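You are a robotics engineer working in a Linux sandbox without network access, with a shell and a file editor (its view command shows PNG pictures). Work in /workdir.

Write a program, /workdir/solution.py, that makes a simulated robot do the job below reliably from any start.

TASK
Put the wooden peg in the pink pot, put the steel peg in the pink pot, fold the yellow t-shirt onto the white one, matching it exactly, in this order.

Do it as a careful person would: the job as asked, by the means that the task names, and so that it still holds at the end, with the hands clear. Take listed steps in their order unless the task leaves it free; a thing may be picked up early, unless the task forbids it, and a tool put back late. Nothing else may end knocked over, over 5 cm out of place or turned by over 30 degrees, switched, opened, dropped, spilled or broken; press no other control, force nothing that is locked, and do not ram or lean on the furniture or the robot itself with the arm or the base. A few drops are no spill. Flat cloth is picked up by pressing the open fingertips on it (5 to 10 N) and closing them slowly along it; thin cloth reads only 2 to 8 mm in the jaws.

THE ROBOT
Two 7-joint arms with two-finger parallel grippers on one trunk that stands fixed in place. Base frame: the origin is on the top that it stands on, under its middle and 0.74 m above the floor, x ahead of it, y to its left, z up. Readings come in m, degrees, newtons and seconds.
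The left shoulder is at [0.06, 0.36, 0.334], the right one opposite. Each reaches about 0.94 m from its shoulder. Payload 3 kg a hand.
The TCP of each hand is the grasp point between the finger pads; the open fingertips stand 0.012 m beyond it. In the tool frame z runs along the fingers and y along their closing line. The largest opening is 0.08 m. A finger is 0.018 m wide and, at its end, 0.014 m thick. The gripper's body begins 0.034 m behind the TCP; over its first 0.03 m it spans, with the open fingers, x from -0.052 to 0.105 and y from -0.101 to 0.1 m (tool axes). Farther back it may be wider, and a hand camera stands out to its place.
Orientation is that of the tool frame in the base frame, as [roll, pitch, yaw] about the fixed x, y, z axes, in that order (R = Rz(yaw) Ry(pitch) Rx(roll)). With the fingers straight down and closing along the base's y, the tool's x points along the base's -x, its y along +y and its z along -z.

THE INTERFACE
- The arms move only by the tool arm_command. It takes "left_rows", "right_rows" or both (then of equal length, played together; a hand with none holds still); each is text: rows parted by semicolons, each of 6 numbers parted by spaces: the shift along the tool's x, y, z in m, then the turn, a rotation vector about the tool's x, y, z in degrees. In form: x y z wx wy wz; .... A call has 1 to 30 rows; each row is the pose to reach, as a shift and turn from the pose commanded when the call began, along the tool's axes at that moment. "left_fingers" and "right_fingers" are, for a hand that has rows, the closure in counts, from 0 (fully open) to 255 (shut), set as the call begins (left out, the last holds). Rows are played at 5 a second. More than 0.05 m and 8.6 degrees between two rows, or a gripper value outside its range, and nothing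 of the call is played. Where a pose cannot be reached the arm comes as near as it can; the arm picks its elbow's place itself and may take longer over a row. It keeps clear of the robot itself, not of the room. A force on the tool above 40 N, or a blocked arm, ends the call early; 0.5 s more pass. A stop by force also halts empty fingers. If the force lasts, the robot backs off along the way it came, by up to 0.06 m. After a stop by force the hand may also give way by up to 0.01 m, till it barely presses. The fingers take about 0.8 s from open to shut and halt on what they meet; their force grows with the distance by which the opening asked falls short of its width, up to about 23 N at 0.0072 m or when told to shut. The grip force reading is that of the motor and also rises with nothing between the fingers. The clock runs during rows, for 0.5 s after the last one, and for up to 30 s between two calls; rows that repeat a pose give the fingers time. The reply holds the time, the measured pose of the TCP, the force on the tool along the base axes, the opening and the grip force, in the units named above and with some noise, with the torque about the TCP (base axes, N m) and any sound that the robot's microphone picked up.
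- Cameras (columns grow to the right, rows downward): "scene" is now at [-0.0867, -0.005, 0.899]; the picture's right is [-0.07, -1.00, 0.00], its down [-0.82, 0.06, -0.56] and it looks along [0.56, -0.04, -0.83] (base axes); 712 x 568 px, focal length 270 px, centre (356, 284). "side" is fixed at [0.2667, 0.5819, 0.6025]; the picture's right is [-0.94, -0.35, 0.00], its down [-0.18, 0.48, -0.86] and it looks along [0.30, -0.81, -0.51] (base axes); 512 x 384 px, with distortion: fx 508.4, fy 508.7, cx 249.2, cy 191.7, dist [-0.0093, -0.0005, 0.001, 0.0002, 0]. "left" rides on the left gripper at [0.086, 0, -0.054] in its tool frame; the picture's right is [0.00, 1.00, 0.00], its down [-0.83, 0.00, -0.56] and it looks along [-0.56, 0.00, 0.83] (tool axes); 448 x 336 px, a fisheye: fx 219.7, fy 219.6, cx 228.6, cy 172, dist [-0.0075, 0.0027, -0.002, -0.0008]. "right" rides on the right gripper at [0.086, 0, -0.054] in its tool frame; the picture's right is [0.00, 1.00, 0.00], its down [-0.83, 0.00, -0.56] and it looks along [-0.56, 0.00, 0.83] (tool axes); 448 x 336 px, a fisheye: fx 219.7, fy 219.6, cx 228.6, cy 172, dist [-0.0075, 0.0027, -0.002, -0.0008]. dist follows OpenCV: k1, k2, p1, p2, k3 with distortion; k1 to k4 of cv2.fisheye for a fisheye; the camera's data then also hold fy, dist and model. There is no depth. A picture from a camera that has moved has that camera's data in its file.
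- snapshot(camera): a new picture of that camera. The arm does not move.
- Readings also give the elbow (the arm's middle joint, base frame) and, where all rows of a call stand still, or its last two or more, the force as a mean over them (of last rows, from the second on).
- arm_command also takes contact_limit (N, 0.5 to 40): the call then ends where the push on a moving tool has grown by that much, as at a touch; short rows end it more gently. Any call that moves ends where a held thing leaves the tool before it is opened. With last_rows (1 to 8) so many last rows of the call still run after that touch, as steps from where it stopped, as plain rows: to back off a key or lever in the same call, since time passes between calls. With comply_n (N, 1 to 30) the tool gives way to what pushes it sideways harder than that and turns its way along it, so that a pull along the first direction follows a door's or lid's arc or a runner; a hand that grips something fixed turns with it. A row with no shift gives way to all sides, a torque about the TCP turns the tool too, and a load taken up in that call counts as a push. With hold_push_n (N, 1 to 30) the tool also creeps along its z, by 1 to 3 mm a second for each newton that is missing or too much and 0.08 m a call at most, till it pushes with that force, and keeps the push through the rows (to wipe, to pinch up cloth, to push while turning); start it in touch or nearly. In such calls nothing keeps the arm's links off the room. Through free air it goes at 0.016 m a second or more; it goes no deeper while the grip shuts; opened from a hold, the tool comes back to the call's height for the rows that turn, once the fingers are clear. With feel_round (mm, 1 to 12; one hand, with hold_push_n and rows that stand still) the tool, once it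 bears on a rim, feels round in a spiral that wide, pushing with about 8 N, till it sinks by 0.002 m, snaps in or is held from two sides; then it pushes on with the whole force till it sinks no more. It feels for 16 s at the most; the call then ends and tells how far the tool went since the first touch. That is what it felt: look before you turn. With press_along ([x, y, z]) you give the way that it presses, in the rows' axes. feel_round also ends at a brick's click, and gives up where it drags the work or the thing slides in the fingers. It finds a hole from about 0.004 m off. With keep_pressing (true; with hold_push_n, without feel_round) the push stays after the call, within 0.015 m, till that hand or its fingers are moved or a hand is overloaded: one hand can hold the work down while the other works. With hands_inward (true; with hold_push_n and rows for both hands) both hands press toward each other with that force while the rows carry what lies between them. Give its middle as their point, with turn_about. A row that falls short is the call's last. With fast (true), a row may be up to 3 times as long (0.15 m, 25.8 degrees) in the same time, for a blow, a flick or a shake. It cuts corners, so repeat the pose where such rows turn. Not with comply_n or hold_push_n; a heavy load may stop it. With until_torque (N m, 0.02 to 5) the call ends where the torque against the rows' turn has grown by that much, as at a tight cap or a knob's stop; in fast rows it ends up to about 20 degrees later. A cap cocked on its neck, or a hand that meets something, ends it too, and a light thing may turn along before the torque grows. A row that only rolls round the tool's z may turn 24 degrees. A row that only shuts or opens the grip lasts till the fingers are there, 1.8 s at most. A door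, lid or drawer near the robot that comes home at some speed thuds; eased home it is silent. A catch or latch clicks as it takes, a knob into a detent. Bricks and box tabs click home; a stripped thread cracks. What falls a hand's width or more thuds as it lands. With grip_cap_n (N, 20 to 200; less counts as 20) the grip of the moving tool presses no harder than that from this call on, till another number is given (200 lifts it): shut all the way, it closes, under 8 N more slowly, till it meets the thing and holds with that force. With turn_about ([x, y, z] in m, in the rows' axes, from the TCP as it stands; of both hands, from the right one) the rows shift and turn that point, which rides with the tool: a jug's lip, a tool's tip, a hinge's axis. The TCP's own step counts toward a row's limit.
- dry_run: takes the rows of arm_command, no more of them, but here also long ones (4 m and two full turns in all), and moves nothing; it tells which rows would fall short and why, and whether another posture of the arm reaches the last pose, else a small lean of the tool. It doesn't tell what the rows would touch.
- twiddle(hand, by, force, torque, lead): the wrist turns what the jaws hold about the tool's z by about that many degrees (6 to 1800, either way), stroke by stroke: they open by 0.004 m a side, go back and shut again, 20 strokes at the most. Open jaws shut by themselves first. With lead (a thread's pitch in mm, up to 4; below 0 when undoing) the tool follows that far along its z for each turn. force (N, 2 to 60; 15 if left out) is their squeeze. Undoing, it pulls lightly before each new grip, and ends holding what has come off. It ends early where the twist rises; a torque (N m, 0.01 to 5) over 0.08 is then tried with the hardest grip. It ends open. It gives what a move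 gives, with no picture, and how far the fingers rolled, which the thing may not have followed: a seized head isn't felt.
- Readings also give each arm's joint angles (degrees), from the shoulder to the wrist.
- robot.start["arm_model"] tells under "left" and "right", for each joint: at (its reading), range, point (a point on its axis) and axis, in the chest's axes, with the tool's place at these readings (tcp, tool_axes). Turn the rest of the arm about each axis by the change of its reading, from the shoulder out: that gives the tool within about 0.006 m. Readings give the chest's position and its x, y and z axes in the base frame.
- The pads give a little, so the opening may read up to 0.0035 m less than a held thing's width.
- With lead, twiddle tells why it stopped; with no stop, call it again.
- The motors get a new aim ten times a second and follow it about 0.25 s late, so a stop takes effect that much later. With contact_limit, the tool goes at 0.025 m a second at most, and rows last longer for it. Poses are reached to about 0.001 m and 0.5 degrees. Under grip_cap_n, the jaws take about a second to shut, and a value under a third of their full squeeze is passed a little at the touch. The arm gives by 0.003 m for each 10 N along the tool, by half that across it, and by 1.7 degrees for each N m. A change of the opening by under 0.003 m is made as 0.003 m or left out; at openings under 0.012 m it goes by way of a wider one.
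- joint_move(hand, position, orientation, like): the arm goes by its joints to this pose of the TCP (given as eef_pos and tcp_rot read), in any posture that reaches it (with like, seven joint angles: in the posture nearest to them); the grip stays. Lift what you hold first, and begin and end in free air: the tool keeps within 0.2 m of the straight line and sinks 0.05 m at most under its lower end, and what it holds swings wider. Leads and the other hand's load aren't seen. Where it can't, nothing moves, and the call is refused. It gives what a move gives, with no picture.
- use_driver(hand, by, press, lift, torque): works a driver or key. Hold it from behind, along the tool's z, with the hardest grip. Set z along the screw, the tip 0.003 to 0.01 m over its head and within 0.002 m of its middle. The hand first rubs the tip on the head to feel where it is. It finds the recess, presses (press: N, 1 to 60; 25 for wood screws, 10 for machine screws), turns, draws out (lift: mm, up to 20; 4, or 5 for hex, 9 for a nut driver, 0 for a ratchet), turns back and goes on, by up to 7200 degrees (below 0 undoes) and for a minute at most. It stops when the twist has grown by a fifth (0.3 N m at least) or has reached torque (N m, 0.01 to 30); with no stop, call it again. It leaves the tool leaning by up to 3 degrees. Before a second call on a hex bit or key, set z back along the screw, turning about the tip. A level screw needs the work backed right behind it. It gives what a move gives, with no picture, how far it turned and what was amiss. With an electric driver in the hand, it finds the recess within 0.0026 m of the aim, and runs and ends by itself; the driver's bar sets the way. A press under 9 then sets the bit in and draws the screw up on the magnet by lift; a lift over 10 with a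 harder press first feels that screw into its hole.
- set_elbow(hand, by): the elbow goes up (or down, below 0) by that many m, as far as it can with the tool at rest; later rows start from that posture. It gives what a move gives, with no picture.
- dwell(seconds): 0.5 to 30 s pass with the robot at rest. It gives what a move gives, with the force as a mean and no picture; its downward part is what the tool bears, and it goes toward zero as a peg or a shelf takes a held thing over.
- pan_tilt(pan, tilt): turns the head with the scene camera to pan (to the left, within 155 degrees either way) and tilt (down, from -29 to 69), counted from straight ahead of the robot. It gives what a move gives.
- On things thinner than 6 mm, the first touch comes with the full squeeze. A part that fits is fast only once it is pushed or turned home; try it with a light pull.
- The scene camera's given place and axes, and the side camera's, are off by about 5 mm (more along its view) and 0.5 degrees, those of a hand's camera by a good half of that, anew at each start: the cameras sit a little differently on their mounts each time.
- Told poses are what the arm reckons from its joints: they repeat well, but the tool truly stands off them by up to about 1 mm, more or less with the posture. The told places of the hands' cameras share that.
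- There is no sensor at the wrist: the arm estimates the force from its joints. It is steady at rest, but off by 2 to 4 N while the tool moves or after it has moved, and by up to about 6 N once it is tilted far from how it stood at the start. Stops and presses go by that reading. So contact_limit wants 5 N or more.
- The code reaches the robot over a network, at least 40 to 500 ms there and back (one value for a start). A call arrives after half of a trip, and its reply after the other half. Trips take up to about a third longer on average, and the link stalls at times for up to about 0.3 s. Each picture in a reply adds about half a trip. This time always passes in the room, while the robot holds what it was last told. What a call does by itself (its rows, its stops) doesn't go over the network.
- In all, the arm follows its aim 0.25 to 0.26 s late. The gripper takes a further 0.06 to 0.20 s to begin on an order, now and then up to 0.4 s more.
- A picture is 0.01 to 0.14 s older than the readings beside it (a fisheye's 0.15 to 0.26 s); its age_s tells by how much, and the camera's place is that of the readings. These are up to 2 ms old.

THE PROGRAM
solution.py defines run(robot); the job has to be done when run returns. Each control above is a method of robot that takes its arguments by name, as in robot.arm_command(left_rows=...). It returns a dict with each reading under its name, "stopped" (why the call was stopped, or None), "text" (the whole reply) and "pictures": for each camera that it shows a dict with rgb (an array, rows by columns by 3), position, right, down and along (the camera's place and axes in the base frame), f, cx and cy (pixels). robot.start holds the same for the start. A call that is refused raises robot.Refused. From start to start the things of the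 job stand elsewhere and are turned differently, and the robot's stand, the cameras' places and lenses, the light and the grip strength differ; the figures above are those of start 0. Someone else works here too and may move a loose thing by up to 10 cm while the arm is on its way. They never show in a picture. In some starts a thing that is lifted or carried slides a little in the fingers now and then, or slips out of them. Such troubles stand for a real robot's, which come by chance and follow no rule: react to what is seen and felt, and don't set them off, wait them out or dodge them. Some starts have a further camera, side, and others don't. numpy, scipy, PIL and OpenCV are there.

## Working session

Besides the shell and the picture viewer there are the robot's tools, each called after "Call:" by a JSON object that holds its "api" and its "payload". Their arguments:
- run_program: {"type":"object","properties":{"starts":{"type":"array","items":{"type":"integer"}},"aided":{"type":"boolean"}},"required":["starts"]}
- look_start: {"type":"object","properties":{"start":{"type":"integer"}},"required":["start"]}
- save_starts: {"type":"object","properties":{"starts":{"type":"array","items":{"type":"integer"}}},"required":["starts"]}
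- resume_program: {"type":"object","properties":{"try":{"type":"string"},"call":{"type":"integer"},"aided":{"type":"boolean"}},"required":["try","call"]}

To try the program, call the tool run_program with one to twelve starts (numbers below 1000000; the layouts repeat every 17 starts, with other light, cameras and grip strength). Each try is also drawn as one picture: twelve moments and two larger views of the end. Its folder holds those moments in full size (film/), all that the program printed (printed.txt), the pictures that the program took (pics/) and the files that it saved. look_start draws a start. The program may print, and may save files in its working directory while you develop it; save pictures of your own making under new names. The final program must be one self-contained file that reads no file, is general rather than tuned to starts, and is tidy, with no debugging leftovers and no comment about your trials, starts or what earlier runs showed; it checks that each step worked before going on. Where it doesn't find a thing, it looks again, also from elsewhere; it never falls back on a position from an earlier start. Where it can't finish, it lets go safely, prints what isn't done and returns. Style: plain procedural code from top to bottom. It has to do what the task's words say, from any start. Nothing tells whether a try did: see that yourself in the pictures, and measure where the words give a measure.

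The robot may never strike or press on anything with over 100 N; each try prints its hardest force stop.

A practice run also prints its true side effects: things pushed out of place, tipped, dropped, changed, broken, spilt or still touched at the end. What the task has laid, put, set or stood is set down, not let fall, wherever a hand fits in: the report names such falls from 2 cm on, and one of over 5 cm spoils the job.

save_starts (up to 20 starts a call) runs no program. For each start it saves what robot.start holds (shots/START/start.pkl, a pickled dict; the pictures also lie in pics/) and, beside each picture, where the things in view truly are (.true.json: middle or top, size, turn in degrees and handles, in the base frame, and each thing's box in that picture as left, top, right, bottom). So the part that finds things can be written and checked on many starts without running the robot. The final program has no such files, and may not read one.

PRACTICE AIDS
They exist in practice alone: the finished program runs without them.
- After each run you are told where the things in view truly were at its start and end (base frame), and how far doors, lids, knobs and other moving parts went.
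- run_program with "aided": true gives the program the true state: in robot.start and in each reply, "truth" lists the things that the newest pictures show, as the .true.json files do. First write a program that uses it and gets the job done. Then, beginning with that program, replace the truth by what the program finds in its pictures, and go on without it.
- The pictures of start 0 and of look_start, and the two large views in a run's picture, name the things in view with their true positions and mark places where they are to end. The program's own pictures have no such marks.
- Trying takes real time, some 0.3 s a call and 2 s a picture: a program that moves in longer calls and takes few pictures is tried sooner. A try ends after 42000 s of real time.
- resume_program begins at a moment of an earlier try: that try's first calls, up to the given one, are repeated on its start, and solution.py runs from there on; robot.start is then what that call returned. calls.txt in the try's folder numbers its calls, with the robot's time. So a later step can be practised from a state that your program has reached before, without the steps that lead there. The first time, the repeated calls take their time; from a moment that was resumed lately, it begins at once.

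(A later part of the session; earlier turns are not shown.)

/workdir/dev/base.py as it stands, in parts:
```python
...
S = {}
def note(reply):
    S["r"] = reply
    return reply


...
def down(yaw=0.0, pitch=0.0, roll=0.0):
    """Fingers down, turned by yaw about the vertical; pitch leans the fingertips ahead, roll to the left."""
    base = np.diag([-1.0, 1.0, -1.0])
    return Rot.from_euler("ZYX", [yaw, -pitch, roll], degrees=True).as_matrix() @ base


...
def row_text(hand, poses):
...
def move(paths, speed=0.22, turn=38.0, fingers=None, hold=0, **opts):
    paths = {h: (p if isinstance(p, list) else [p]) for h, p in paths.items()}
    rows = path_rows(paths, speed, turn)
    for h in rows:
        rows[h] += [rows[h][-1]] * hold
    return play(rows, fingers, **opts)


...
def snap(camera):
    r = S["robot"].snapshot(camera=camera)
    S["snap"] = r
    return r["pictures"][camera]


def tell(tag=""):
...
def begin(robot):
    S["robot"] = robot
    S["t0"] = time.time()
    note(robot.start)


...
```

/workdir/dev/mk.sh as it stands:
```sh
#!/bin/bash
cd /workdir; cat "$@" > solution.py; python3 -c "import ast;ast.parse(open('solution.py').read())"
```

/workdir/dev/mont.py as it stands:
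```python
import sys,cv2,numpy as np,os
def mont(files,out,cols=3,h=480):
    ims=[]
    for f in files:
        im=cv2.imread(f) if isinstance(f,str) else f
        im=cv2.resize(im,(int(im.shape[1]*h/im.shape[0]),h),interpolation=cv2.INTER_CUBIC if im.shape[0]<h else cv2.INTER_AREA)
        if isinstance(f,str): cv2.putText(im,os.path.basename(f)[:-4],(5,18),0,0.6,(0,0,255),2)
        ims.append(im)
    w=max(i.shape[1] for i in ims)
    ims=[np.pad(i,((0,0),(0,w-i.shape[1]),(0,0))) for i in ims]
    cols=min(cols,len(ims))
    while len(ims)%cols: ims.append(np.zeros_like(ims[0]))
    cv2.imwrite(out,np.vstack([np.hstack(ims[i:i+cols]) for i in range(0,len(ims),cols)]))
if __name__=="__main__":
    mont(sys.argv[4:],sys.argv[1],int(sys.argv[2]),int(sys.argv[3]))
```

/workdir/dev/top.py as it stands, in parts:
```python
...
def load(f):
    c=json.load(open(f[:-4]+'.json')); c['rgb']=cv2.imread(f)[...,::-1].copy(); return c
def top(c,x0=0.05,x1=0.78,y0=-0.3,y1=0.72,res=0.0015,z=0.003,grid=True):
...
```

View /workdir/v/m.png

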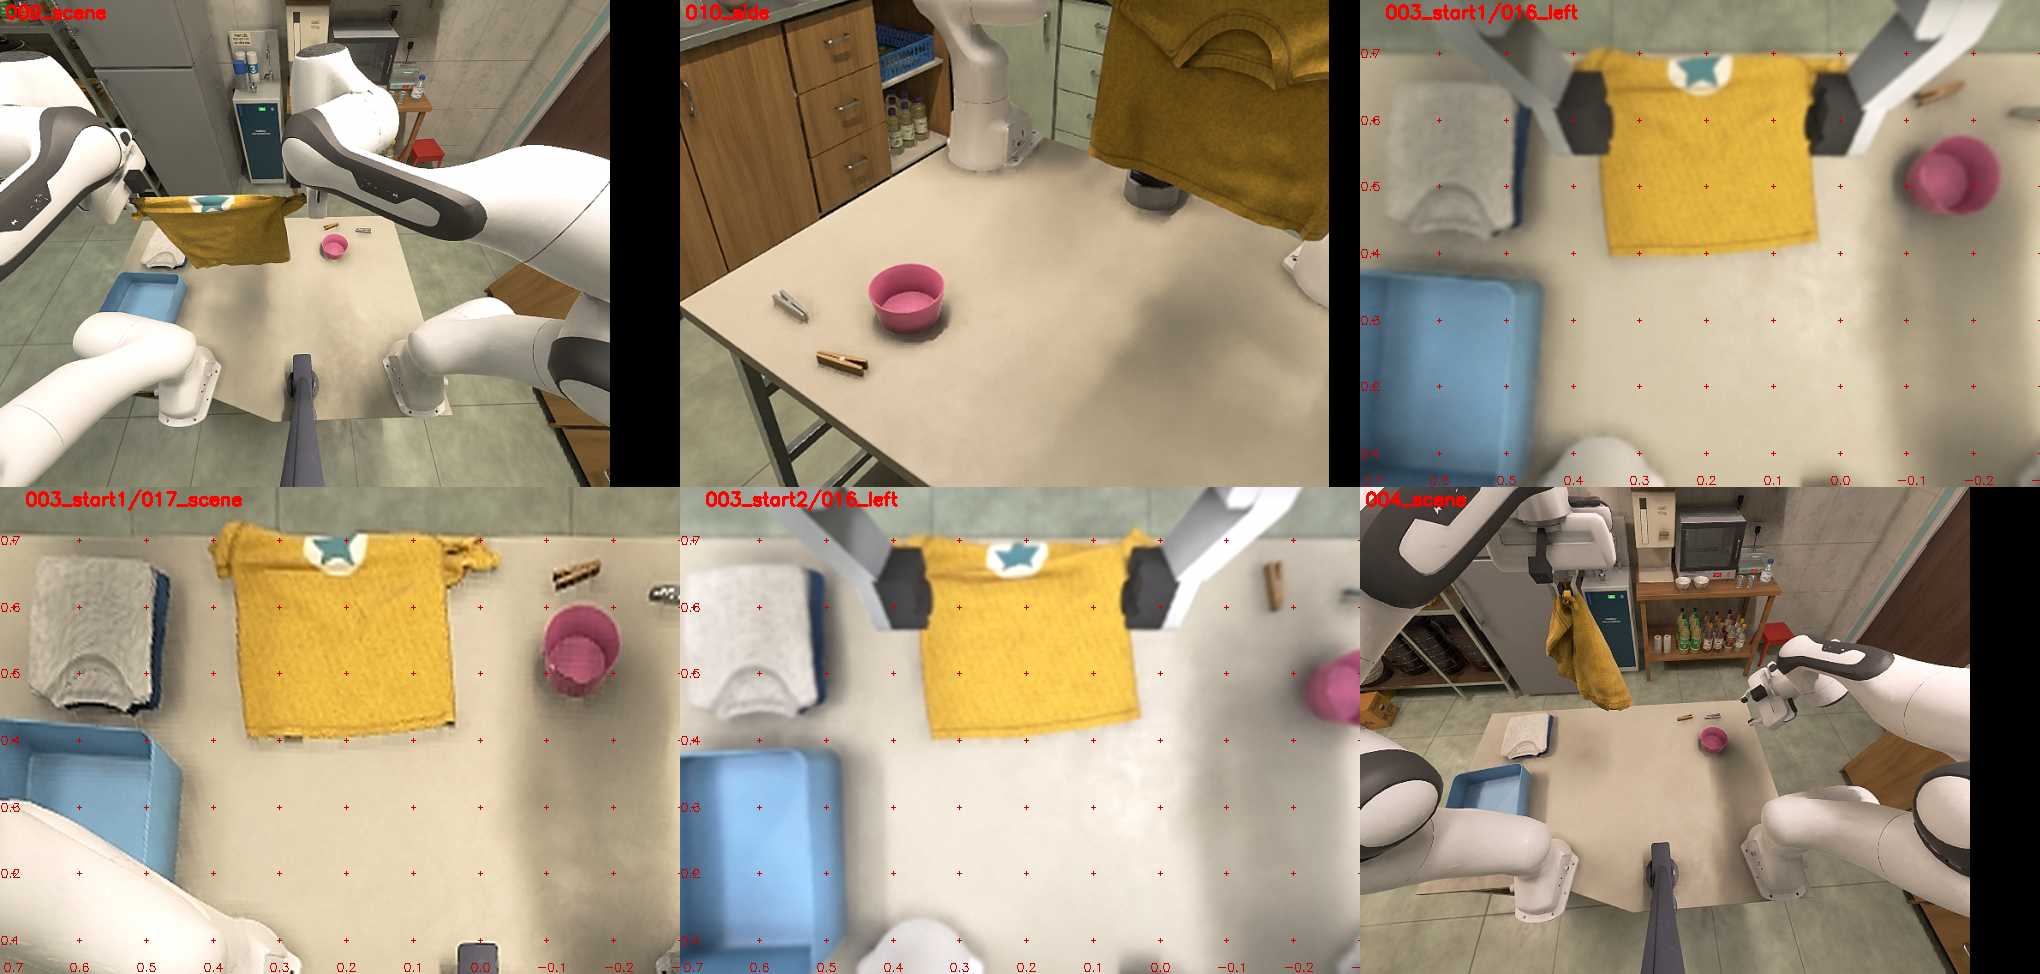

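```bash
cd /workdir; cat > dev/e3.py <<'EOF'

import os


def dry(goals, tag):
    args = {h + "_rows": row_text(h, g) for h, g in goals.items()}
    try:
        r = S["robot"].dry_run(**args)
        print(tag, "->", r["text"].replace("\n", " | ")[:420])
        if "keys" not in S:
            S["keys"] = 1
            print(list(r))
    except S["robot"].Refused as e:
        print(tag, "REFUSED", e)


def run(robot):
    begin(robot)
    print(os.getcwd(), time.time())
    n = int(os.getcwd().split("start")[-1])
    move({"left": ([0.5, 0.3, 0.25], down(0)), "right": ([0.5, -0.3, 0.25], down(0))})
    if n == 1:
        for yaw in (0, -90, 90, 180):
            for r in (0.2, 0.24, 0.28, 0.32, 0.76, 0.79, 0.82):
                p = np.array([0.06 + r * 0.8, 0.36 - r * 0.6, 0.013])
                dry({"left": [(p + [0, 0, 0.2], down(yaw / 2)), (p + [0, 0, 0.1], down(yaw)), (p, down(yaw))]}, "yaw %d r %.2f" % (yaw, r))
    elif n == 2:
        for c in ((0.3, 0.05), (0.6, 0.1)):
            for ang in (0, 30, 60, -30, -60):
                for d in (0.13, 0.16, 0.19):
                    u = np.array([-np.sin(np.radians(ang)), np.cos(np.radians(ang)), 0])
                    p = np.array([*c, 0.013])
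                    dry({"left": [(p + u * 0.2 + [0, 0, 0.2], down(ang - 90)), (p + u * d / 2, down(ang - 90))],
                         "right": [(p - u * 0.2 + [0, 0, 0.2], down(ang + 90)), (p - u * d / 2, down(ang + 90))]}, "c %s ang %d d %.2f" % (c, ang, d))
    elif n == 3:
        for c in ((0.45, -0.1), (0.45, 0.05), (0.45, 0.2), (0.45, 0.3)):
            for ang in (45, 70, 90, -45, -70, -90):
                d = 0.33
                u = np.array([-np.sin(np.radians(ang)), np.cos(np.radians(ang)), 0])
                p = np.array([*c, 0.013])
                dry({"left": [(p + u * d / 2 + [0, 0.1, 0.1], down(ang - 90)), (p + u * d / 2, down(ang - 90))],
                     "right": [(p - u * d / 2 + [0, -0.1, 0.1], down(ang + 90)), (p - u * d / 2, down(ang + 90))]}, "c %s ang %d d %.2f" % (c, ang, d))
    else:
        move({"left": ([0.35, 0.3, 0.4], down(0, -20)), "right": ([0.35, -0.3, 0.4], down(0, -20))})
        snap("left"); snap("right"); snap("scene")
        move({"left": ([0.5, 0.3, 0.4], down(-90, -34)), "right": ([0.5, -0.3, 0.4], down(90, -34))})
        snap("left"); snap("right"); snap("scene")
        note(robot.pan_tilt(pan=10, tilt=60)); snap("scene")
    tell("end")
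EOF
dev/mk.sh dev/base.py dev/e3.py
```

```text
(no output)
```

Call:
{"api": "run_program", "payload": {"starts": [1,2,3,4,6,7,8,10,12,15,17,32]}}

```text
start 1: the program ran to its end; ended at 4 s after 29 calls; force stops 0; side effects: none; picture: runs/004_start1/film.png
truly, at the start (base frame, m): wooden peg middle [0.646, -0.149, 0.008], turned -71.0 degrees; pink pot middle [0.513, -0.149, 0.025], turned -68.0 degrees; steel peg middle [0.614, -0.293, 0.008], turned 85.0 degrees; yellow t-shirt middle [0.523, 0.179, 0.032], its own corners (two of the hem, then the upper outer ends) [[0.444, 0.175, 0.001], [0.516, 0.183, 0.001], [0.572, 0.081, 0.001], [0.468, 0.256, 0.001]], the middle of its top edge [0.607, 0.157, 0.005], 20% lying open
truly, at the end (base frame, m): wooden peg middle [0.646, -0.149, 0.008], turned -71.0 degrees; pink pot middle [0.513, -0.149, 0.025], turned -68.0 degrees; steel peg middle [0.614, -0.293, 0.008], turned 85.0 degrees; yellow t-shirt middle [0.523, 0.179, 0.032], its own corners (two of the hem, then the upper outer ends) [[0.444, 0.175, 0.001], [0.516, 0.183, 0.001], [0.572, 0.081, 0.001], [0.468, 0.256, 0.001]], the middle of its top edge [0.607, 0.157, 0.005], 20% lying open; folded white t-shirt middle [0.54, 0.56, 0.031], turned 86.0 degrees; folded blue t-shirt middle [0.542, 0.561, 0.01], turned 83.0 degrees; blue washing trug middle [0.229, 0.571, 0.043], turned -5.0 degrees
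d would fall short: row 1, 2, 3 (row 1: the arm would meet the robot's body; short by 0.059 m and 10.0 degrees; another posture of the arm reaches the last pose)
yaw -90 r 0.24 -> left hand would fall short: row 2, 3 (row 2: joint 2, 4 at its end (1 is at the shoulder); short by 0.092 m and 42.0 degrees; another posture of the arm reaches the last pose)
yaw -90 r 0.28 -> every row is in reach
yaw -90 r 0.32 -> every row is in reach
yaw -90 r 0.76 -> every row is in reach
yaw -90 r 0.79 -> every row is in reach
yaw -90 r 0.82 -> left hand would fall short: row 1, 2, 3 (row 1: the arm is stretched; short by 0.02 m and 2.0 degrees; no clear posture reaches the last pose from here)
yaw 90 r 0.20 -> left hand would fall short: row 1, 2, 3 (row 1: joint 2, 4 at its end (1 is at the shoulder); short by 0.049 m and 8.0 degrees; another posture of the arm reaches the last pose)
yaw 90 r 0.24 -> left hand would fall short: row 2, 3 (row 2: joint 2, 4 at its end (1 is at the shoulder); short by 0.092 m and 42.0 degrees; another posture of the arm reaches the last pose)
yaw 90 r 0.28 -> every row is in reach
yaw 90 r 0.32 -> every row is in reach
yaw 90 r 0.76 -> every row is in reach
yaw 90 r 0.79 -> every row is in reach
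yaw 90 r 0.82 -> left hand would fall short: row 1, 2, 3 (row 1: the arm is stretched; short by 0.02 m and 2.0 degrees; no clear posture reaches the last pose from here; it does with the tool turned by [-21.0, -21.0, 0.0] degrees about the base axes)
yaw 180 r 0.20 -> left hand would fall short: row 1, 2, 3 (row 1: joint 2, 4 at its end (1 is at the shoulder); short by 0.049 m and 15.0 degrees; another posture of the arm reaches the last pose)
yaw 180 r 0.24 -> left hand would fall short: row 2, 3 (row 2: joint 2, 4 at its end (1 is at the shoulder); short by 0.087 m and 232.0 degrees; another posture of the arm reaches the last pose)
yaw 180 r 0.28 -> every row is in reach
yaw 180 r 0.32 -> every row is in reach
yaw 180 r 0.76 -> every row is in reach
yaw 180 r 0.79 -> every row is in reach
yaw 180 r 0.82 -> left hand would fall short: row 1, 2, 3 (row 1: joint 7 at its end (1 is at the shoulder); short by 0.021 m and 4.0 degrees; no clear posture reaches the last pose from here)
[end] t=1.4 real=31
    left [0.4999, 0.3003, 0.2504] [-179.8, 0.1, 180.0] F [0.5, -1.2, 0.8] w 0.08 q [9.8, -11.2, -2.1, 144.5, -0.4, 46.6, 8.0]
    right [0.4999, -0.2998, 0.2497] [179.9, 0.0, -179.9] F [-0.2, -0.4, 1.4] w 0.08 q [3.9, -11.2, 3.9, 144.5, 1.2, 46.7, 6.8]

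start 2: the program ran to its end; ended at 6 s after 31 calls; force stops 0; side effects: none; picture: runs/004_start2/film.png
truly, at the start (base frame, m): wooden peg middle [0.631, -0.171, 0.008], turned -175.0 degrees; pink pot middle [0.473, -0.267, 0.025], turned 109.0 degrees; steel peg middle [0.615, -0.311, 0.008], turned -99.0 degrees; yellow t-shirt middle [0.523, 0.179, 0.032], its own corners (two of the hem, then the upper outer ends) [[0.444, 0.175, 0.001], [0.516, 0.183, 0.001], [0.572, 0.081, 0.001], [0.468, 0.256, 0.001]], the middle of its top edge [0.607, 0.157, 0.005], 20% lying open
truly, at the end (base frame, m): wooden peg middle [0.631, -0.171, 0.008], turned -175.0 degrees; pink pot middle [0.473, -0.267, 0.025], turned 109.0 degrees; steel peg middle [0.615, -0.311, 0.008], turned -99.0 degrees; yellow t-shirt middle [0.523, 0.179, 0.032], its own corners (two of the hem, then the upper outer ends) [[0.444, 0.175, 0.001], [0.516, 0.183, 0.001], [0.572, 0.081, 0.001], [0.468, 0.256, 0.001]], the middle of its top edge [0.607, 0.157, 0.005], 20% lying open; folded white t-shirt middle [0.541, 0.594, 0.031], turned 92.0 degrees; folded blue t-shirt middle [0.543, 0.59, 0.01], turned 90.0 degrees
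 the arm reaches the last pose)
c (0.3, 0.05) ang 30 d 0.19 -> left hand would fall short: row 1, 2 (row 1: the arm would meet the robot's body; short by 0.071 m and 14.0 degrees; another posture of the arm reaches the last pose)
c (0.3, 0.05) ang 60 d 0.13 -> left hand would fall short: row 1, 2 (row 1: joint 2, 4 at its end (1 is at the shoulder); short by 0.09 m and 7.0 degrees; another posture of the arm reaches the last pose)
c (0.3, 0.05) ang 60 d 0.16 -> left hand would fall short: row 1, 2 (row 1: joint 2, 4 at its end (1 is at the shoulder); short by 0.09 m and 7.0 degrees; another posture of the arm reaches the last pose)
c (0.3, 0.05) ang 60 d 0.19 -> left hand would fall short: row 1, 2 (row 1: joint 2, 4 at its end (1 is at the shoulder); short by 0.09 m and 7.0 degrees; another posture of the arm reaches the last pose)
c (0.3, 0.05) ang -30 d 0.13 -> every row is in reach
c (0.3, 0.05) ang -30 d 0.16 -> every row is in reach
c (0.3, 0.05) ang -30 d 0.19 -> every row is in reach
c (0.3, 0.05) ang -60 d 0.13 -> every row is in reach
c (0.3, 0.05) ang -60 d 0.16 -> every row is in reach
c (0.3, 0.05) ang -60 d 0.19 -> every row is in reach
c (0.6, 0.1) ang 0 d 0.13 -> every row is in reach
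c (0.6, 0.1) ang 0 d 0.16 -> every row is in reach
c (0.6, 0.1) ang 0 d 0.19 -> every row is in reach
c (0.6, 0.1) ang 30 d 0.13 -> every row is in reach
c (0.6, 0.1) ang 30 d 0.16 -> every row is in reach
c (0.6, 0.1) ang 30 d 0.19 -> every row is in reach
c (0.6, 0.1) ang 60 d 0.13 -> left hand would fall short: row 2 (row 2: the arm would meet the other arm; short by 0.038 m and 0.0 degrees; another posture of the arm reaches the last pose)
c (0.6, 0.1) ang 60 d 0.16 -> left hand would fall short: row 2 (row 2: the arm would meet the other arm; short by 0.013 m and 0.0 degrees; another posture of the arm reaches the last pose)
c (0.6, 0.1) ang 60 d 0.19 -> every row is in reach
c (0.6, 0.1) ang -30 d 0.13 -> every row is in reach
c (0.6, 0.1) ang -30 d 0.16 -> every row is in reach
c (0.6, 0.1) ang -30 d 0.19 -> every row is in reach
c (0.6, 0.1) ang -60 d 0.13 -> every row is in reach
c (0.6, 0.1) ang -60 d 0.16 -> every row is in reach
c (0.6, 0.1) ang -60 d 0.19 -> every row is in reach
[end] t=1.4 real=36
    left [0.4997, 0.3004, 0.2501] [-179.9, 0.0, 179.8] F [0.7, -1.7, -0.1] w 0.08 q [10.8, -11.3, -3.2, 144.5, -0.7, 46.7, 8.0]
    right [0.5, -0.3006, 0.2498] [179.9, -0.1, 179.8] F [-0.1, -2.2, 1.0] w 0.08 q [4.5, -11.1, 3.2, 144.4, 1.0, 46.8, 7.1]

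start 3: the program ran to its end; ended at 13 s after 25 calls; force stops 0; side effects: none; picture: runs/004_start3/film.png
truly, at the start (base frame, m): wooden peg middle [0.613, -0.123, 0.008], turned -54.0 degrees; pink pot middle [0.47, -0.215, 0.025], turned -54.0 degrees; steel peg middle [0.607, -0.271, 0.008], turned 59.0 degrees; yellow t-shirt middle [0.517, 0.161, 0.032], its own corners (two of the hem, then the upper outer ends) [[0.596, 0.165, 0.001], [0.524, 0.157, 0.001], [0.468, 0.259, 0.001], [0.572, 0.084, 0.001]], the middle of its top edge [0.433, 0.183, 0.005], 20% lying open; folded white t-shirt middle [0.54, 0.539, 0.031], turned 87.0 degrees; folded blue t-shirt middle [0.541, 0.539, 0.01], turned 84.0 degrees
truly, at the end (base frame, m): wooden peg middle [0.613, -0.123, 0.008], turned -54.0 degrees; pink pot middle [0.47, -0.215, 0.025], turned -54.0 degrees; steel peg middle [0.607, -0.271, 0.008], turned 59.0 degrees; yellow t-shirt middle [0.517, 0.161, 0.032], its own corners (two of the hem, then the upper outer ends) [[0.596, 0.165, 0.001], [0.524, 0.157, 0.001], [0.468, 0.259, 0.001], [0.572, 0.084, 0.001]], the middle of its top edge [0.433, 0.183, 0.005], 20% lying open; folded white t-shirt middle [0.54, 0.539, 0.031], turned 87.0 degrees; folded blue t-shirt middle [0.541, 0.539, 0.01], turned 84.0 degrees
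h
c (0.45, 0.05) ang 70 d 0.33 -> every row is in reach
c (0.45, 0.05) ang 90 d 0.33 -> right hand would fall short: row 1, 2 (row 1: joint 7 at its end (1 is at the shoulder); short by 0.073 m and 43.0 degrees; another posture of the arm reaches the last pose)
c (0.45, 0.05) ang -45 d 0.33 -> every row is in reach
c (0.45, 0.05) ang -70 d 0.33 -> every row is in reach
c (0.45, 0.05) ang -90 d 0.33 -> every row is in reach
c (0.45, 0.2) ang 45 d 0.33 -> every row is in reach
c (0.45, 0.2) ang 70 d 0.33 -> left hand would fall short: row 1, 2 (row 1: the arm would meet the robot's body; short by 0.036 m and 3.0 degrees; another posture of the arm reaches the last pose)
c (0.45, 0.2) ang 90 d 0.33 -> left hand would fall short: row 1, 2 (row 1: the arm would meet the robot's body; short by 0.038 m and 0.0 degrees; another posture of the arm reaches the last pose) | right hand would fall short: row 1, 2 (row 1: joint 7 at its end (1 is at the shoulder); short by 0.13 m and 53.0 degrees; another posture of the arm reaches the last pose)
c (0.45, 0.2) ang -45 d 0.33 -> every row is in reach
c (0.45, 0.2) ang -70 d 0.33 -> every row is in reach
c (0.45, 0.2) ang -90 d 0.33 -> every row is in reach
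c (0.45, 0.3) ang 45 d 0.33 -> every row is in reach
c (0.45, 0.3) ang 70 d 0.33 -> left hand would fall short: row 1, 2 (row 1: joint 4 at its end (1 is at the shoulder); short by 0.007 m and 0.0 degrees; another posture of the arm reaches the last pose) | right hand would fall short: row 2 (row 2: the arm is stretched; short by 0.023 m and 0.0 degrees; no clear posture reaches the last pose from here; it does with the tool turned by [28.0, -10.0, 0.0] degrees about the base axes)
c (0.45, 0.3) ang 90 d 0.33 -> left hand would fall short: row 1, 2 (row 1: the arm would meet the robot's body; short by 0.049 m and 0.0 degrees; another posture of the arm reaches the last pose) | right hand would fall short: row 1, 2 (row 1: joint 7 at its end (1 is at the shoulder); short by 0.175 m and 59.0 degrees; no clear posture reaches the last pose from here)
c (0.45, 0.3) ang -45 d 0.33 -> every row is in reach
c (0.45, 0.3) ang -70 d 0.33 -> every row is in reach
c (0.45, 0.3) ang -90 d 0.33 -> every row is in reach
[end] t=1.6 real=51
    left [0.4997, 0.2999, 0.2502] [-179.9, 0.1, -180.0] F [-0.1, 0.3, 0.6] w 0.08 q [5.5, -11.3, 2.3, 144.5, 0.7, 46.6, 7.3]
    right [0.5006, -0.3, 0.25] [179.9, -0.1, 180.0] F [-0.1, -0.1, 1.8] w 0.08 q [3.9, -11.1, 3.8, 144.3, 1.1, 46.9, 6.9]

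start 4: the program ran to its end; ended at 8 s after 11 calls; force stops 0; side effects: none; picture: runs/004_start4/film.png
truly, at the start (base frame, m): wooden peg middle [0.647, -0.185, 0.008], turned 149.0 degrees; pink pot middle [0.515, -0.225, 0.025], turned 39.0 degrees; steel peg middle [0.645, -0.278, 0.008], turned 98.0 degrees; yellow t-shirt middle [0.517, 0.161, 0.032], its own corners (two of the hem, then the upper outer ends) [[0.596, 0.165, 0.001], [0.524, 0.157, 0.001], [0.468, 0.259, 0.001], [0.572, 0.084, 0.001]], the middle of its top edge [0.433, 0.183, 0.005], 20% lying open
truly, at the end (base frame, m): wooden peg middle [0.647, -0.185, 0.008], turned 149.0 degrees; pink pot middle [0.515, -0.225, 0.025], turned 39.0 degrees; steel peg middle [0.645, -0.278, 0.008], turned 98.0 degrees; yellow t-shirt middle [0.517, 0.161, 0.032], its own corners (two of the hem, then the upper outer ends) [[0.596, 0.165, 0.001], [0.524, 0.157, 0.001], [0.468, 0.259, 0.001], [0.572, 0.084, 0.001]], the middle of its top edge [0.433, 0.183, 0.005], 20% lying open; folded white t-shirt middle [0.535, 0.546, 0.031], turned 100.0 degrees
/workdir/runs/004_start4 1798579369.4500375
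[end] t=8.3 real=36
    left [0.5007, 0.2988, 0.3988] [-179.5, -33.8, 89.6] F [-2.5, 1.3, 1.9] w 0.0799 q [23.7, -14.0, -2.3, 125.6, -31.8, 83.6, -60.8]
    right [0.5006, -0.2997, 0.3988] [179.3, -34.2, -89.6] F [1.3, -1.9, 2.9] w 0.0799 q [17.4, -13.9, 3.4, 125.7, -31.0, 83.2, -61.6]

start 6: the program ran to its end; ended at 10 s after 11 calls; force stops 0; side effects: none; picture: runs/004_start6/film.png
truly, at the start (base frame, m): wooden peg middle [0.652, -0.125, 0.008], turned -101.0 degrees; pink pot middle [0.491, -0.21, 0.025], turned 76.0 degrees; steel peg middle [0.623, -0.309, 0.008], turned 17.0 degrees; yellow t-shirt middle [0.517, 0.161, 0.032], its own corners (two of the hem, then the upper outer ends) [[0.596, 0.165, 0.001], [0.524, 0.157, 0.001], [0.468, 0.259, 0.001], [0.572, 0.084, 0.001]], the middle of its top edge [0.433, 0.183, 0.005], 20% lying open
truly, at the end (base frame, m): wooden peg middle [0.652, -0.125, 0.008], turned -101.0 degrees; pink pot middle [0.491, -0.21, 0.025], turned 76.0 degrees; steel peg middle [0.623, -0.309, 0.008], turned 17.0 degrees; yellow t-shirt middle [0.517, 0.161, 0.032], its own corners (two of the hem, then the upper outer ends) [[0.596, 0.165, 0.001], [0.524, 0.157, 0.001], [0.468, 0.259, 0.001], [0.572, 0.084, 0.001]], the middle of its top edge [0.433, 0.183, 0.005], 20% lying open; folded white t-shirt middle [0.552, 0.544, 0.031], turned 93.0 degrees
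/workdir/runs/004_start6 1798579369.3159535
[end] t=9.4 real=39
    left [0.5002, 0.3003, 0.3991] [-179.3, -33.8, 89.8] F [-1.1, -1.4, -0.3] w 0.08 q [19.0, -14.0, 1.8, 125.6, -30.9, 83.4, -61.5]
    right [0.5004, -0.3004, 0.3985] [179.5, -34.4, -89.8] F [0.8, 0.5, -1.0] w 0.08 q [4.7, -14.5, 15.0, 126.1, -28.8, 81.7, -63.5]

start 7: the program ran to its end; ended at 9 s after 11 calls; force stops 0; side effects: none; picture: runs/004_start7/film.png
truly, at the start (base frame, m): wooden peg middle [0.645, -0.139, 0.008], turned 1.0 degrees; pink pot middle [0.507, -0.194, 0.025], turned -15.0 degrees; steel peg middle [0.62, -0.25, 0.008], turned 90.0 degrees; yellow t-shirt middle [0.517, 0.161, 0.032], its own corners (two of the hem, then the upper outer ends) [[0.596, 0.165, 0.001], [0.524, 0.157, 0.001], [0.468, 0.259, 0.001], [0.572, 0.084, 0.001]], the middle of its top edge [0.433, 0.183, 0.005], 20% lying open; folded white t-shirt middle [0.552, 0.563, 0.031], turned 90.0 degrees; folded blue t-shirt middle [0.553, 0.561, 0.01], turned 87.0 degrees
truly, at the end (base frame, m): wooden peg middle [0.645, -0.139, 0.008], turned 1.0 degrees; pink pot middle [0.507, -0.194, 0.025], turned -15.0 degrees; steel peg middle [0.62, -0.25, 0.008], turned 90.0 degrees; yellow t-shirt middle [0.517, 0.161, 0.032], its own corners (two of the hem, then the upper outer ends) [[0.596, 0.165, 0.001], [0.524, 0.157, 0.001], [0.468, 0.259, 0.001], [0.572, 0.084, 0.001]], the middle of its top edge [0.433, 0.183, 0.005], 20% lying open
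/workdir/runs/004_start7 1798579417.2284217
[end] t=9.0 real=33
    left [0.4993, 0.2997, 0.3993] [-179.4, -33.9, 89.7] F [-0.7, 1.1, 1.1] w 0.0799 q [19.7, -14.1, 1.3, 125.8, -31.2, 83.3, -61.3]
    right [0.4997, -0.3003, 0.3994] [179.7, -34.3, -90.0] F [-0.6, 0.5, 1.0] w 0.0799 q [17.0, -14.1, 3.8, 125.9, -31.1, 83.1, -61.4]

start 8: the program ran to its end; ended at 8 s after 11 calls; force stops 0; side effects: none; picture: runs/004_start8/film.png
truly, at the start (base frame, m): wooden peg middle [0.616, -0.16, 0.008], turned 155.0 degrees; pink pot middle [0.473, -0.251, 0.025], turned -40.0 degrees; steel peg middle [0.654, -0.275, 0.008], turned 90.0 degrees; yellow t-shirt middle [0.517, 0.161, 0.032], its own corners (two of the hem, then the upper outer ends) [[0.596, 0.165, 0.001], [0.524, 0.157, 0.001], [0.468, 0.259, 0.001], [0.572, 0.084, 0.001]], the middle of its top edge [0.433, 0.183, 0.005], 20% lying open; folded white t-shirt middle [0.552, 0.528, 0.031], turned 96.0 degrees; folded blue t-shirt middle [0.552, 0.521, 0.01], turned 93.0 degrees
truly, at the end (base frame, m): wooden peg middle [0.616, -0.16, 0.008], turned 155.0 degrees; pink pot middle [0.473, -0.251, 0.025], turned -40.0 degrees; steel peg middle [0.654, -0.275, 0.008], turned 90.0 degrees; yellow t-shirt middle [0.517, 0.161, 0.032], its own corners (two of the hem, then the upper outer ends) [[0.596, 0.165, 0.001], [0.524, 0.157, 0.001], [0.468, 0.259, 0.001], [0.572, 0.084, 0.001]], the middle of its top edge [0.433, 0.183, 0.005], 20% lying open; folded white t-shirt middle [0.552, 0.528, 0.031], turned 96.0 degrees
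/workdir/runs/004_start8 1798579417.7608876
[end] t=8.2 real=32
    left [0.5006, 0.2984, 0.3988] [-179.3, -34.0, 89.6] F [-2.2, 1.4, -0.6] w 0.08 q [17.9, -13.8, 3.1, 125.6, -30.8, 83.2, -61.6]
    right [0.501, -0.3003, 0.3984] [179.5, -34.1, -89.6] F [-1.6, 3.1, 0.4] w 0.08 q [17.4, -13.9, 3.3, 125.8, -31.0, 82.9, -61.7]

start 10: the program ran to its end; ended at 9 s after 11 calls; force stops 0; side effects: none; picture: runs/004_start10/film.png
truly, at the start (base frame, m): wooden peg middle [0.623, -0.132, 0.008], turned -18.0 degrees; pink pot middle [0.494, -0.175, 0.025], turned 61.0 degrees; steel peg middle [0.628, -0.288, 0.008], turned 55.0 degrees; yellow t-shirt middle [0.517, 0.161, 0.032], its own corners (two of the hem, then the upper outer ends) [[0.596, 0.165, 0.001], [0.524, 0.157, 0.001], [0.468, 0.259, 0.001], [0.572, 0.084, 0.001]], the middle of its top edge [0.433, 0.183, 0.005], 20% lying open
truly, at the end (base frame, m): wooden peg middle [0.623, -0.132, 0.008], turned -18.0 degrees; pink pot middle [0.494, -0.175, 0.025], turned 61.0 degrees; steel peg middle [0.628, -0.288, 0.008], turned 55.0 degrees; yellow t-shirt middle [0.517, 0.161, 0.032], its own corners (two of the hem, then the upper outer ends) [[0.596, 0.165, 0.001], [0.524, 0.157, 0.001], [0.468, 0.259, 0.001], [0.572, 0.084, 0.001]], the middle of its top edge [0.433, 0.183, 0.005], 20% lying open; folded white t-shirt middle [0.549, 0.545, 0.031], turned 91.0 degrees
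/workdir/runs/004_start10 1798579369.382098
[end] t=8.4 real=36
    left [0.5009, 0.3002, 0.3989] [-179.5, -33.7, 89.6] F [-1.1, -0.7, 0.6] w 0.08 q [19.1, -14.1, 1.6, 125.8, -31.1, 82.9, -61.6]
    right [0.5002, -0.2996, 0.3981] [179.4, -34.2, -89.5] F [-0.8, -0.5, -1.3] w 0.08 q [14.9, -14.0, 5.7, 125.9, -30.6, 82.7, -62.0]

start 12: the program ran to its end; ended at 9 s after 11 calls; force stops 0; side effects: none; picture: runs/004_start12/film.png
truly, at the start (base frame, m): wooden peg middle [0.608, -0.166, 0.008], turned 148.0 degrees; pink pot middle [0.485, -0.224, 0.025], turned 111.0 degrees; steel peg middle [0.617, -0.29, 0.008], turned 46.0 degrees; yellow t-shirt middle [0.523, 0.179, 0.032], its own corners (two of the hem, then the upper outer ends) [[0.444, 0.175, 0.001], [0.516, 0.183, 0.001], [0.572, 0.081, 0.001], [0.468, 0.256, 0.001]], the middle of its top edge [0.607, 0.157, 0.005], 20% lying open
truly, at the end (base frame, m): wooden peg middle [0.608, -0.166, 0.008], turned 148.0 degrees; pink pot middle [0.485, -0.224, 0.025], turned 111.0 degrees; steel peg middle [0.617, -0.29, 0.008], turned 46.0 degrees; yellow t-shirt middle [0.523, 0.179, 0.032], its own corners (two of the hem, then the upper outer ends) [[0.444, 0.175, 0.001], [0.516, 0.183, 0.001], [0.572, 0.081, 0.001], [0.468, 0.256, 0.001]], the middle of its top edge [0.607, 0.157, 0.005], 20% lying open; folded white t-shirt middle [0.549, 0.545, 0.031], turned 91.0 degrees
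/workdir/runs/004_start12 1798579417.2040448
[end] t=8.6 real=32
    left [0.5, 0.3001, 0.3992] [-179.6, -34.2, 89.9] F [-1.6, -3.0, -3.2] w 0.0801 q [22.6, -14.1, -1.3, 125.8, -32.0, 83.6, -60.6]
    right [0.4993, -0.3, 0.3993] [179.8, -33.8, -89.9] F [-0.2, 0.5, -1.0] w 0.0801 q [15.4, -14.4, 5.1, 126.2, -30.4, 82.5, -61.8]

start 15: the program ran to its end; ended at 12 s after 11 calls; force stops 0; side effects: none; picture: runs/004_start15/film.png
truly, at the start (base frame, m): wooden peg middle [0.219, -0.171, 0.008], turned 38.0 degrees; pink pot middle [0.083, -0.096, 0.025], turned 38.0 degrees; steel peg middle [0.151, -0.259, 0.008], turned 45.0 degrees; yellow t-shirt middle [0.338, 0.102, 0.032], its own corners (two of the hem, then the upper outer ends) [[0.397, 0.049, 0.001], [0.34, 0.094, 0.001], [0.372, 0.206, 0.001], [0.322, 0.009, 0.001]], the middle of its top edge [0.294, 0.177, 0.005], 20% lying open; folded white t-shirt middle [0.636, 0.349, 0.031], turned 46.0 degrees; folded blue t-shirt middle [0.634, 0.346, 0.01], turned 44.0 degrees
truly, at the end (base frame, m): wooden peg middle [0.219, -0.171, 0.008], turned 38.0 degrees; pink pot middle [0.083, -0.096, 0.025], turned 38.0 degrees; steel peg middle [0.151, -0.259, 0.008], turned 45.0 degrees; yellow t-shirt middle [0.338, 0.102, 0.032], its own corners (two of the hem, then the upper outer ends) [[0.397, 0.049, 0.001], [0.34, 0.094, 0.001], [0.372, 0.206, 0.001], [0.322, 0.009, 0.001]], the middle of its top edge [0.294, 0.177, 0.005], 20% lying open; folded white t-shirt middle [0.636, 0.349, 0.031], turned 46.0 degrees; folded blue t-shirt middle [0.634, 0.346, 0.01], turned 44.0 degrees
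/workdir/runs/004_start15 1798579369.3420877
[end] t=11.7 real=44
    left [0.4996, 0.3001, 0.3986] [-179.5, -33.9, 89.7] F [0.5, -1.4, 1.1] w 0.0799 q [24.0, -14.2, -2.7, 125.9, -32.0, 83.6, -60.7]
    right [0.5002, -0.3007, 0.3987] [179.6, -34.3, -90.1] F [-2.7, 1.1, 0.6] w 0.0799 q [14.6, -14.0, 5.9, 125.8, -30.6, 82.9, -61.7]

start 17: the program ran to its end; ended at 10 s after 11 calls; force stops 0; side effects: none; picture: runs/004_start17/film.png
truly, at the start (base frame, m): wooden peg middle [0.642, -0.232, 0.008], turned 88.0 degrees; pink pot middle [0.456, -0.303, 0.025], turned -18.0 degrees; steel peg middle [0.62, -0.354, 0.008], turned 94.0 degrees; yellow t-shirt middle [0.523, 0.079, 0.032], its own corners (two of the hem, then the upper outer ends) [[0.444, 0.075, 0.001], [0.516, 0.083, 0.001], [0.572, -0.019, 0.001], [0.468, 0.156, 0.001]], the middle of its top edge [0.607, 0.057, 0.005], 20% lying open
truly, at the end (base frame, m): wooden peg middle [0.642, -0.232, 0.008], turned 88.0 degrees; pink pot middle [0.456, -0.303, 0.025], turned -18.0 degrees; steel peg middle [0.62, -0.354, 0.008], turned 94.0 degrees; yellow t-shirt middle [0.523, 0.079, 0.032], its own corners (two of the hem, then the upper outer ends) [[0.444, 0.075, 0.001], [0.516, 0.083, 0.001], [0.572, -0.019, 0.001], [0.468, 0.156, 0.001]], the middle of its top edge [0.607, 0.057, 0.005], 20% lying open; folded white t-shirt middle [0.566, 0.453, 0.031], turned 89.0 degrees; folded blue t-shirt middle [0.558, 0.45, 0.01], turned 90.0 degrees
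/workdir/runs/004_start17 1798579425.1436784
[end] t=9.8 real=35
    left [0.5002, 0.2991, 0.4001] [-179.8, -34.1, 89.8] F [-0.3, 3.8, 2.1] w 0.0799 q [24.9, -14.2, -3.3, 125.7, -32.4, 83.8, -60.3]
    right [0.5, -0.3012, 0.3996] [179.6, -33.8, -90.1] F [-3.0, 3.3, -1.7] w 0.0799 q [17.4, -14.1, 3.2, 125.8, -30.7, 83.1, -61.6]

start 32: the program ran to its end; ended at 13 s after 11 calls; force stops 0; side effects: none; picture: runs/004_start32/film.png
truly, at the start (base frame, m): wooden peg middle [0.219, -0.171, 0.008], turned 38.0 degrees; pink pot middle [0.083, -0.096, 0.025], turned 38.0 degrees; steel peg middle [0.151, -0.259, 0.008], turned 45.0 degrees; yellow t-shirt middle [0.338, 0.102, 0.032], its own corners (two of the hem, then the upper outer ends) [[0.397, 0.049, 0.001], [0.34, 0.094, 0.001], [0.372, 0.206, 0.001], [0.322, 0.009, 0.001]], the middle of its top edge [0.294, 0.177, 0.005], 20% lying open; folded white t-shirt middle [0.636, 0.349, 0.031], turned 46.0 degrees; folded blue t-shirt middle [0.634, 0.346, 0.01], turned 44.0 degrees
truly, at the end (base frame, m): wooden peg middle [0.219, -0.171, 0.008], turned 38.0 degrees; pink pot middle [0.083, -0.096, 0.025], turned 38.0 degrees; steel peg middle [0.151, -0.259, 0.008], turned 45.0 degrees; yellow t-shirt middle [0.338, 0.102, 0.032], its own corners (two of the hem, then the upper outer ends) [[0.397, 0.049, 0.001], [0.34, 0.094, 0.001], [0.372, 0.206, 0.001], [0.322, 0.009, 0.001]], the middle of its top edge [0.294, 0.177, 0.005], 20% lying open; folded white t-shirt middle [0.636, 0.349, 0.031], turned 46.0 degrees; folded blue t-shirt middle [0.634, 0.346, 0.01], turned 44.0 degrees
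/workdir/runs/004_start32 1798579417.741355
[end] t=12.4 real=41
    left [0.4995, 0.2998, 0.3999] [-179.9, -34.1, 90.3] F [-0.8, 0.1, -0.2] w 0.0801 q [24.6, -14.2, -3.1, 125.8, -32.3, 83.8, -60.0]
    right [0.5004, -0.3001, 0.3993] [179.7, -34.1, -90.1] F [1.7, 1.8, 0.4] w 0.0801 q [16.0, -14.1, 4.7, 125.8, -30.7, 82.9, -61.5]
```

```bash
cd /workdir; for s in 1 2 3; do grep -v "every row" runs/004_start$s/printed.txt | cut -c1-135 | head -8; done; ls runs/004_start15/pics | grep png | tr '\n' ' '; cat > dev/t1.py <<'EOF'
import sys; sys.path.insert(0,'/workdir/dev')
from top import *
from mont import mont
import glob
ims=[]
for s in (15,17,10):
    fs=sorted(glob.glob(f'runs/004_start{s}/pics/*_scene.png'))
    ims.append(top(load(fs[-1]),x0=-0.15,x1=0.9,y0=-0.5,y1=0.8,res=0.002))
mont(ims,'v/m.png',3,525)
EOF
python3 dev/t1.py
```

```text
/workdir/runs/004_start1 1798579370.2284527
yaw 0 r 0.20 -> left hand would fall short: row 1, 2, 3 (row 1: joint 2, 4 at its end (1 is at the shoulder); short by 0.049 m and 0.0 
['stopped', 'text', 'left hand would fall short', 'pictures']
yaw 0 r 0.24 -> left hand would fall short: row 2, 3 (row 2: joint 2, 4 at its end (1 is at the shoulder); short by 0.09 m and 0.0 degr
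yaw 0 r 0.82 -> left hand would fall short: row 1, 2, 3 (row 1: the arm is stretched; short by 0.02 m and 0.0 degrees; no clear posture
yaw -90 r 0.20 -> left hand would fall short: row 1, 2, 3 (row 1: the arm would meet the robot's body; short by 0.059 m and 10.0 degree
yaw -90 r 0.24 -> left hand would fall short: row 2, 3 (row 2: joint 2, 4 at its end (1 is at the shoulder); short by 0.092 m and 42.0 
yaw -90 r 0.82 -> left hand would fall short: row 1, 2, 3 (row 1: the arm is stretched; short by 0.02 m and 2.0 degrees; no clear postu
/workdir/runs/004_start2 1798579417.222162
c (0.3, 0.05) ang 30 d 0.13 -> left hand would fall short: row 1, 2 (row 1: the arm would meet the robot's body; short by 0.071 m and 1
c (0.3, 0.05) ang 30 d 0.16 -> left hand would fall short: row 1, 2 (row 1: the arm would meet the robot's body; short by 0.071 m and 1
c (0.3, 0.05) ang 30 d 0.19 -> left hand would fall short: row 1, 2 (row 1: the arm would meet the robot's body; short by 0.071 m and 1
c (0.3, 0.05) ang 60 d 0.13 -> left hand would fall short: row 1, 2 (row 1: joint 2, 4 at its end (1 is at the shoulder); short by 0.09
c (0.3, 0.05) ang 60 d 0.16 -> left hand would fall short: row 1, 2 (row 1: joint 2, 4 at its end (1 is at the shoulder); short by 0.09
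c (0.3, 0.05) ang 60 d 0.19 -> left hand would fall short: row 1, 2 (row 1: joint 2, 4 at its end (1 is at the shoulder); short by 0.09
c (0.6, 0.1) ang 60 d 0.13 -> left hand would fall short: row 2 (row 2: the arm would meet the other arm; short by 0.038 m and 0.0 degr
/workdir/runs/004_start3 1798579369.3402598
c (0.45, -0.1) ang 90 d 0.33 -> left hand would fall short: row 1 (row 1: the arm would meet the other arm; short by 0.064 m and 0.0 de
c (0.45, 0.05) ang 90 d 0.33 -> right hand would fall short: row 1, 2 (row 1: joint 7 at its end (1 is at the shoulder); short by 0.073
c (0.45, 0.2) ang 70 d 0.33 -> left hand would fall short: row 1, 2 (row 1: the arm would meet the robot's body; short by 0.036 m and 3
c (0.45, 0.2) ang 90 d 0.33 -> left hand would fall short: row 1, 2 (row 1: the arm would meet the robot's body; short by 0.038 m and 0
c (0.45, 0.3) ang 70 d 0.33 -> left hand would fall short: row 1, 2 (row 1: joint 4 at its end (1 is at the shoulder); short by 0.007 m
c (0.45, 0.3) ang 90 d 0.33 -> left hand would fall short: row 1, 2 (row 1: the arm would meet the robot's body; short by 0.049 m and 0
[end] t=1.6 real=51
000_left.png 000_right.png 000_scene.png 000_side.png 003_left.png 004_right.png 005_scene.png 007_left.png 008_right.png 009_scene.png 011_scene.png 
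```

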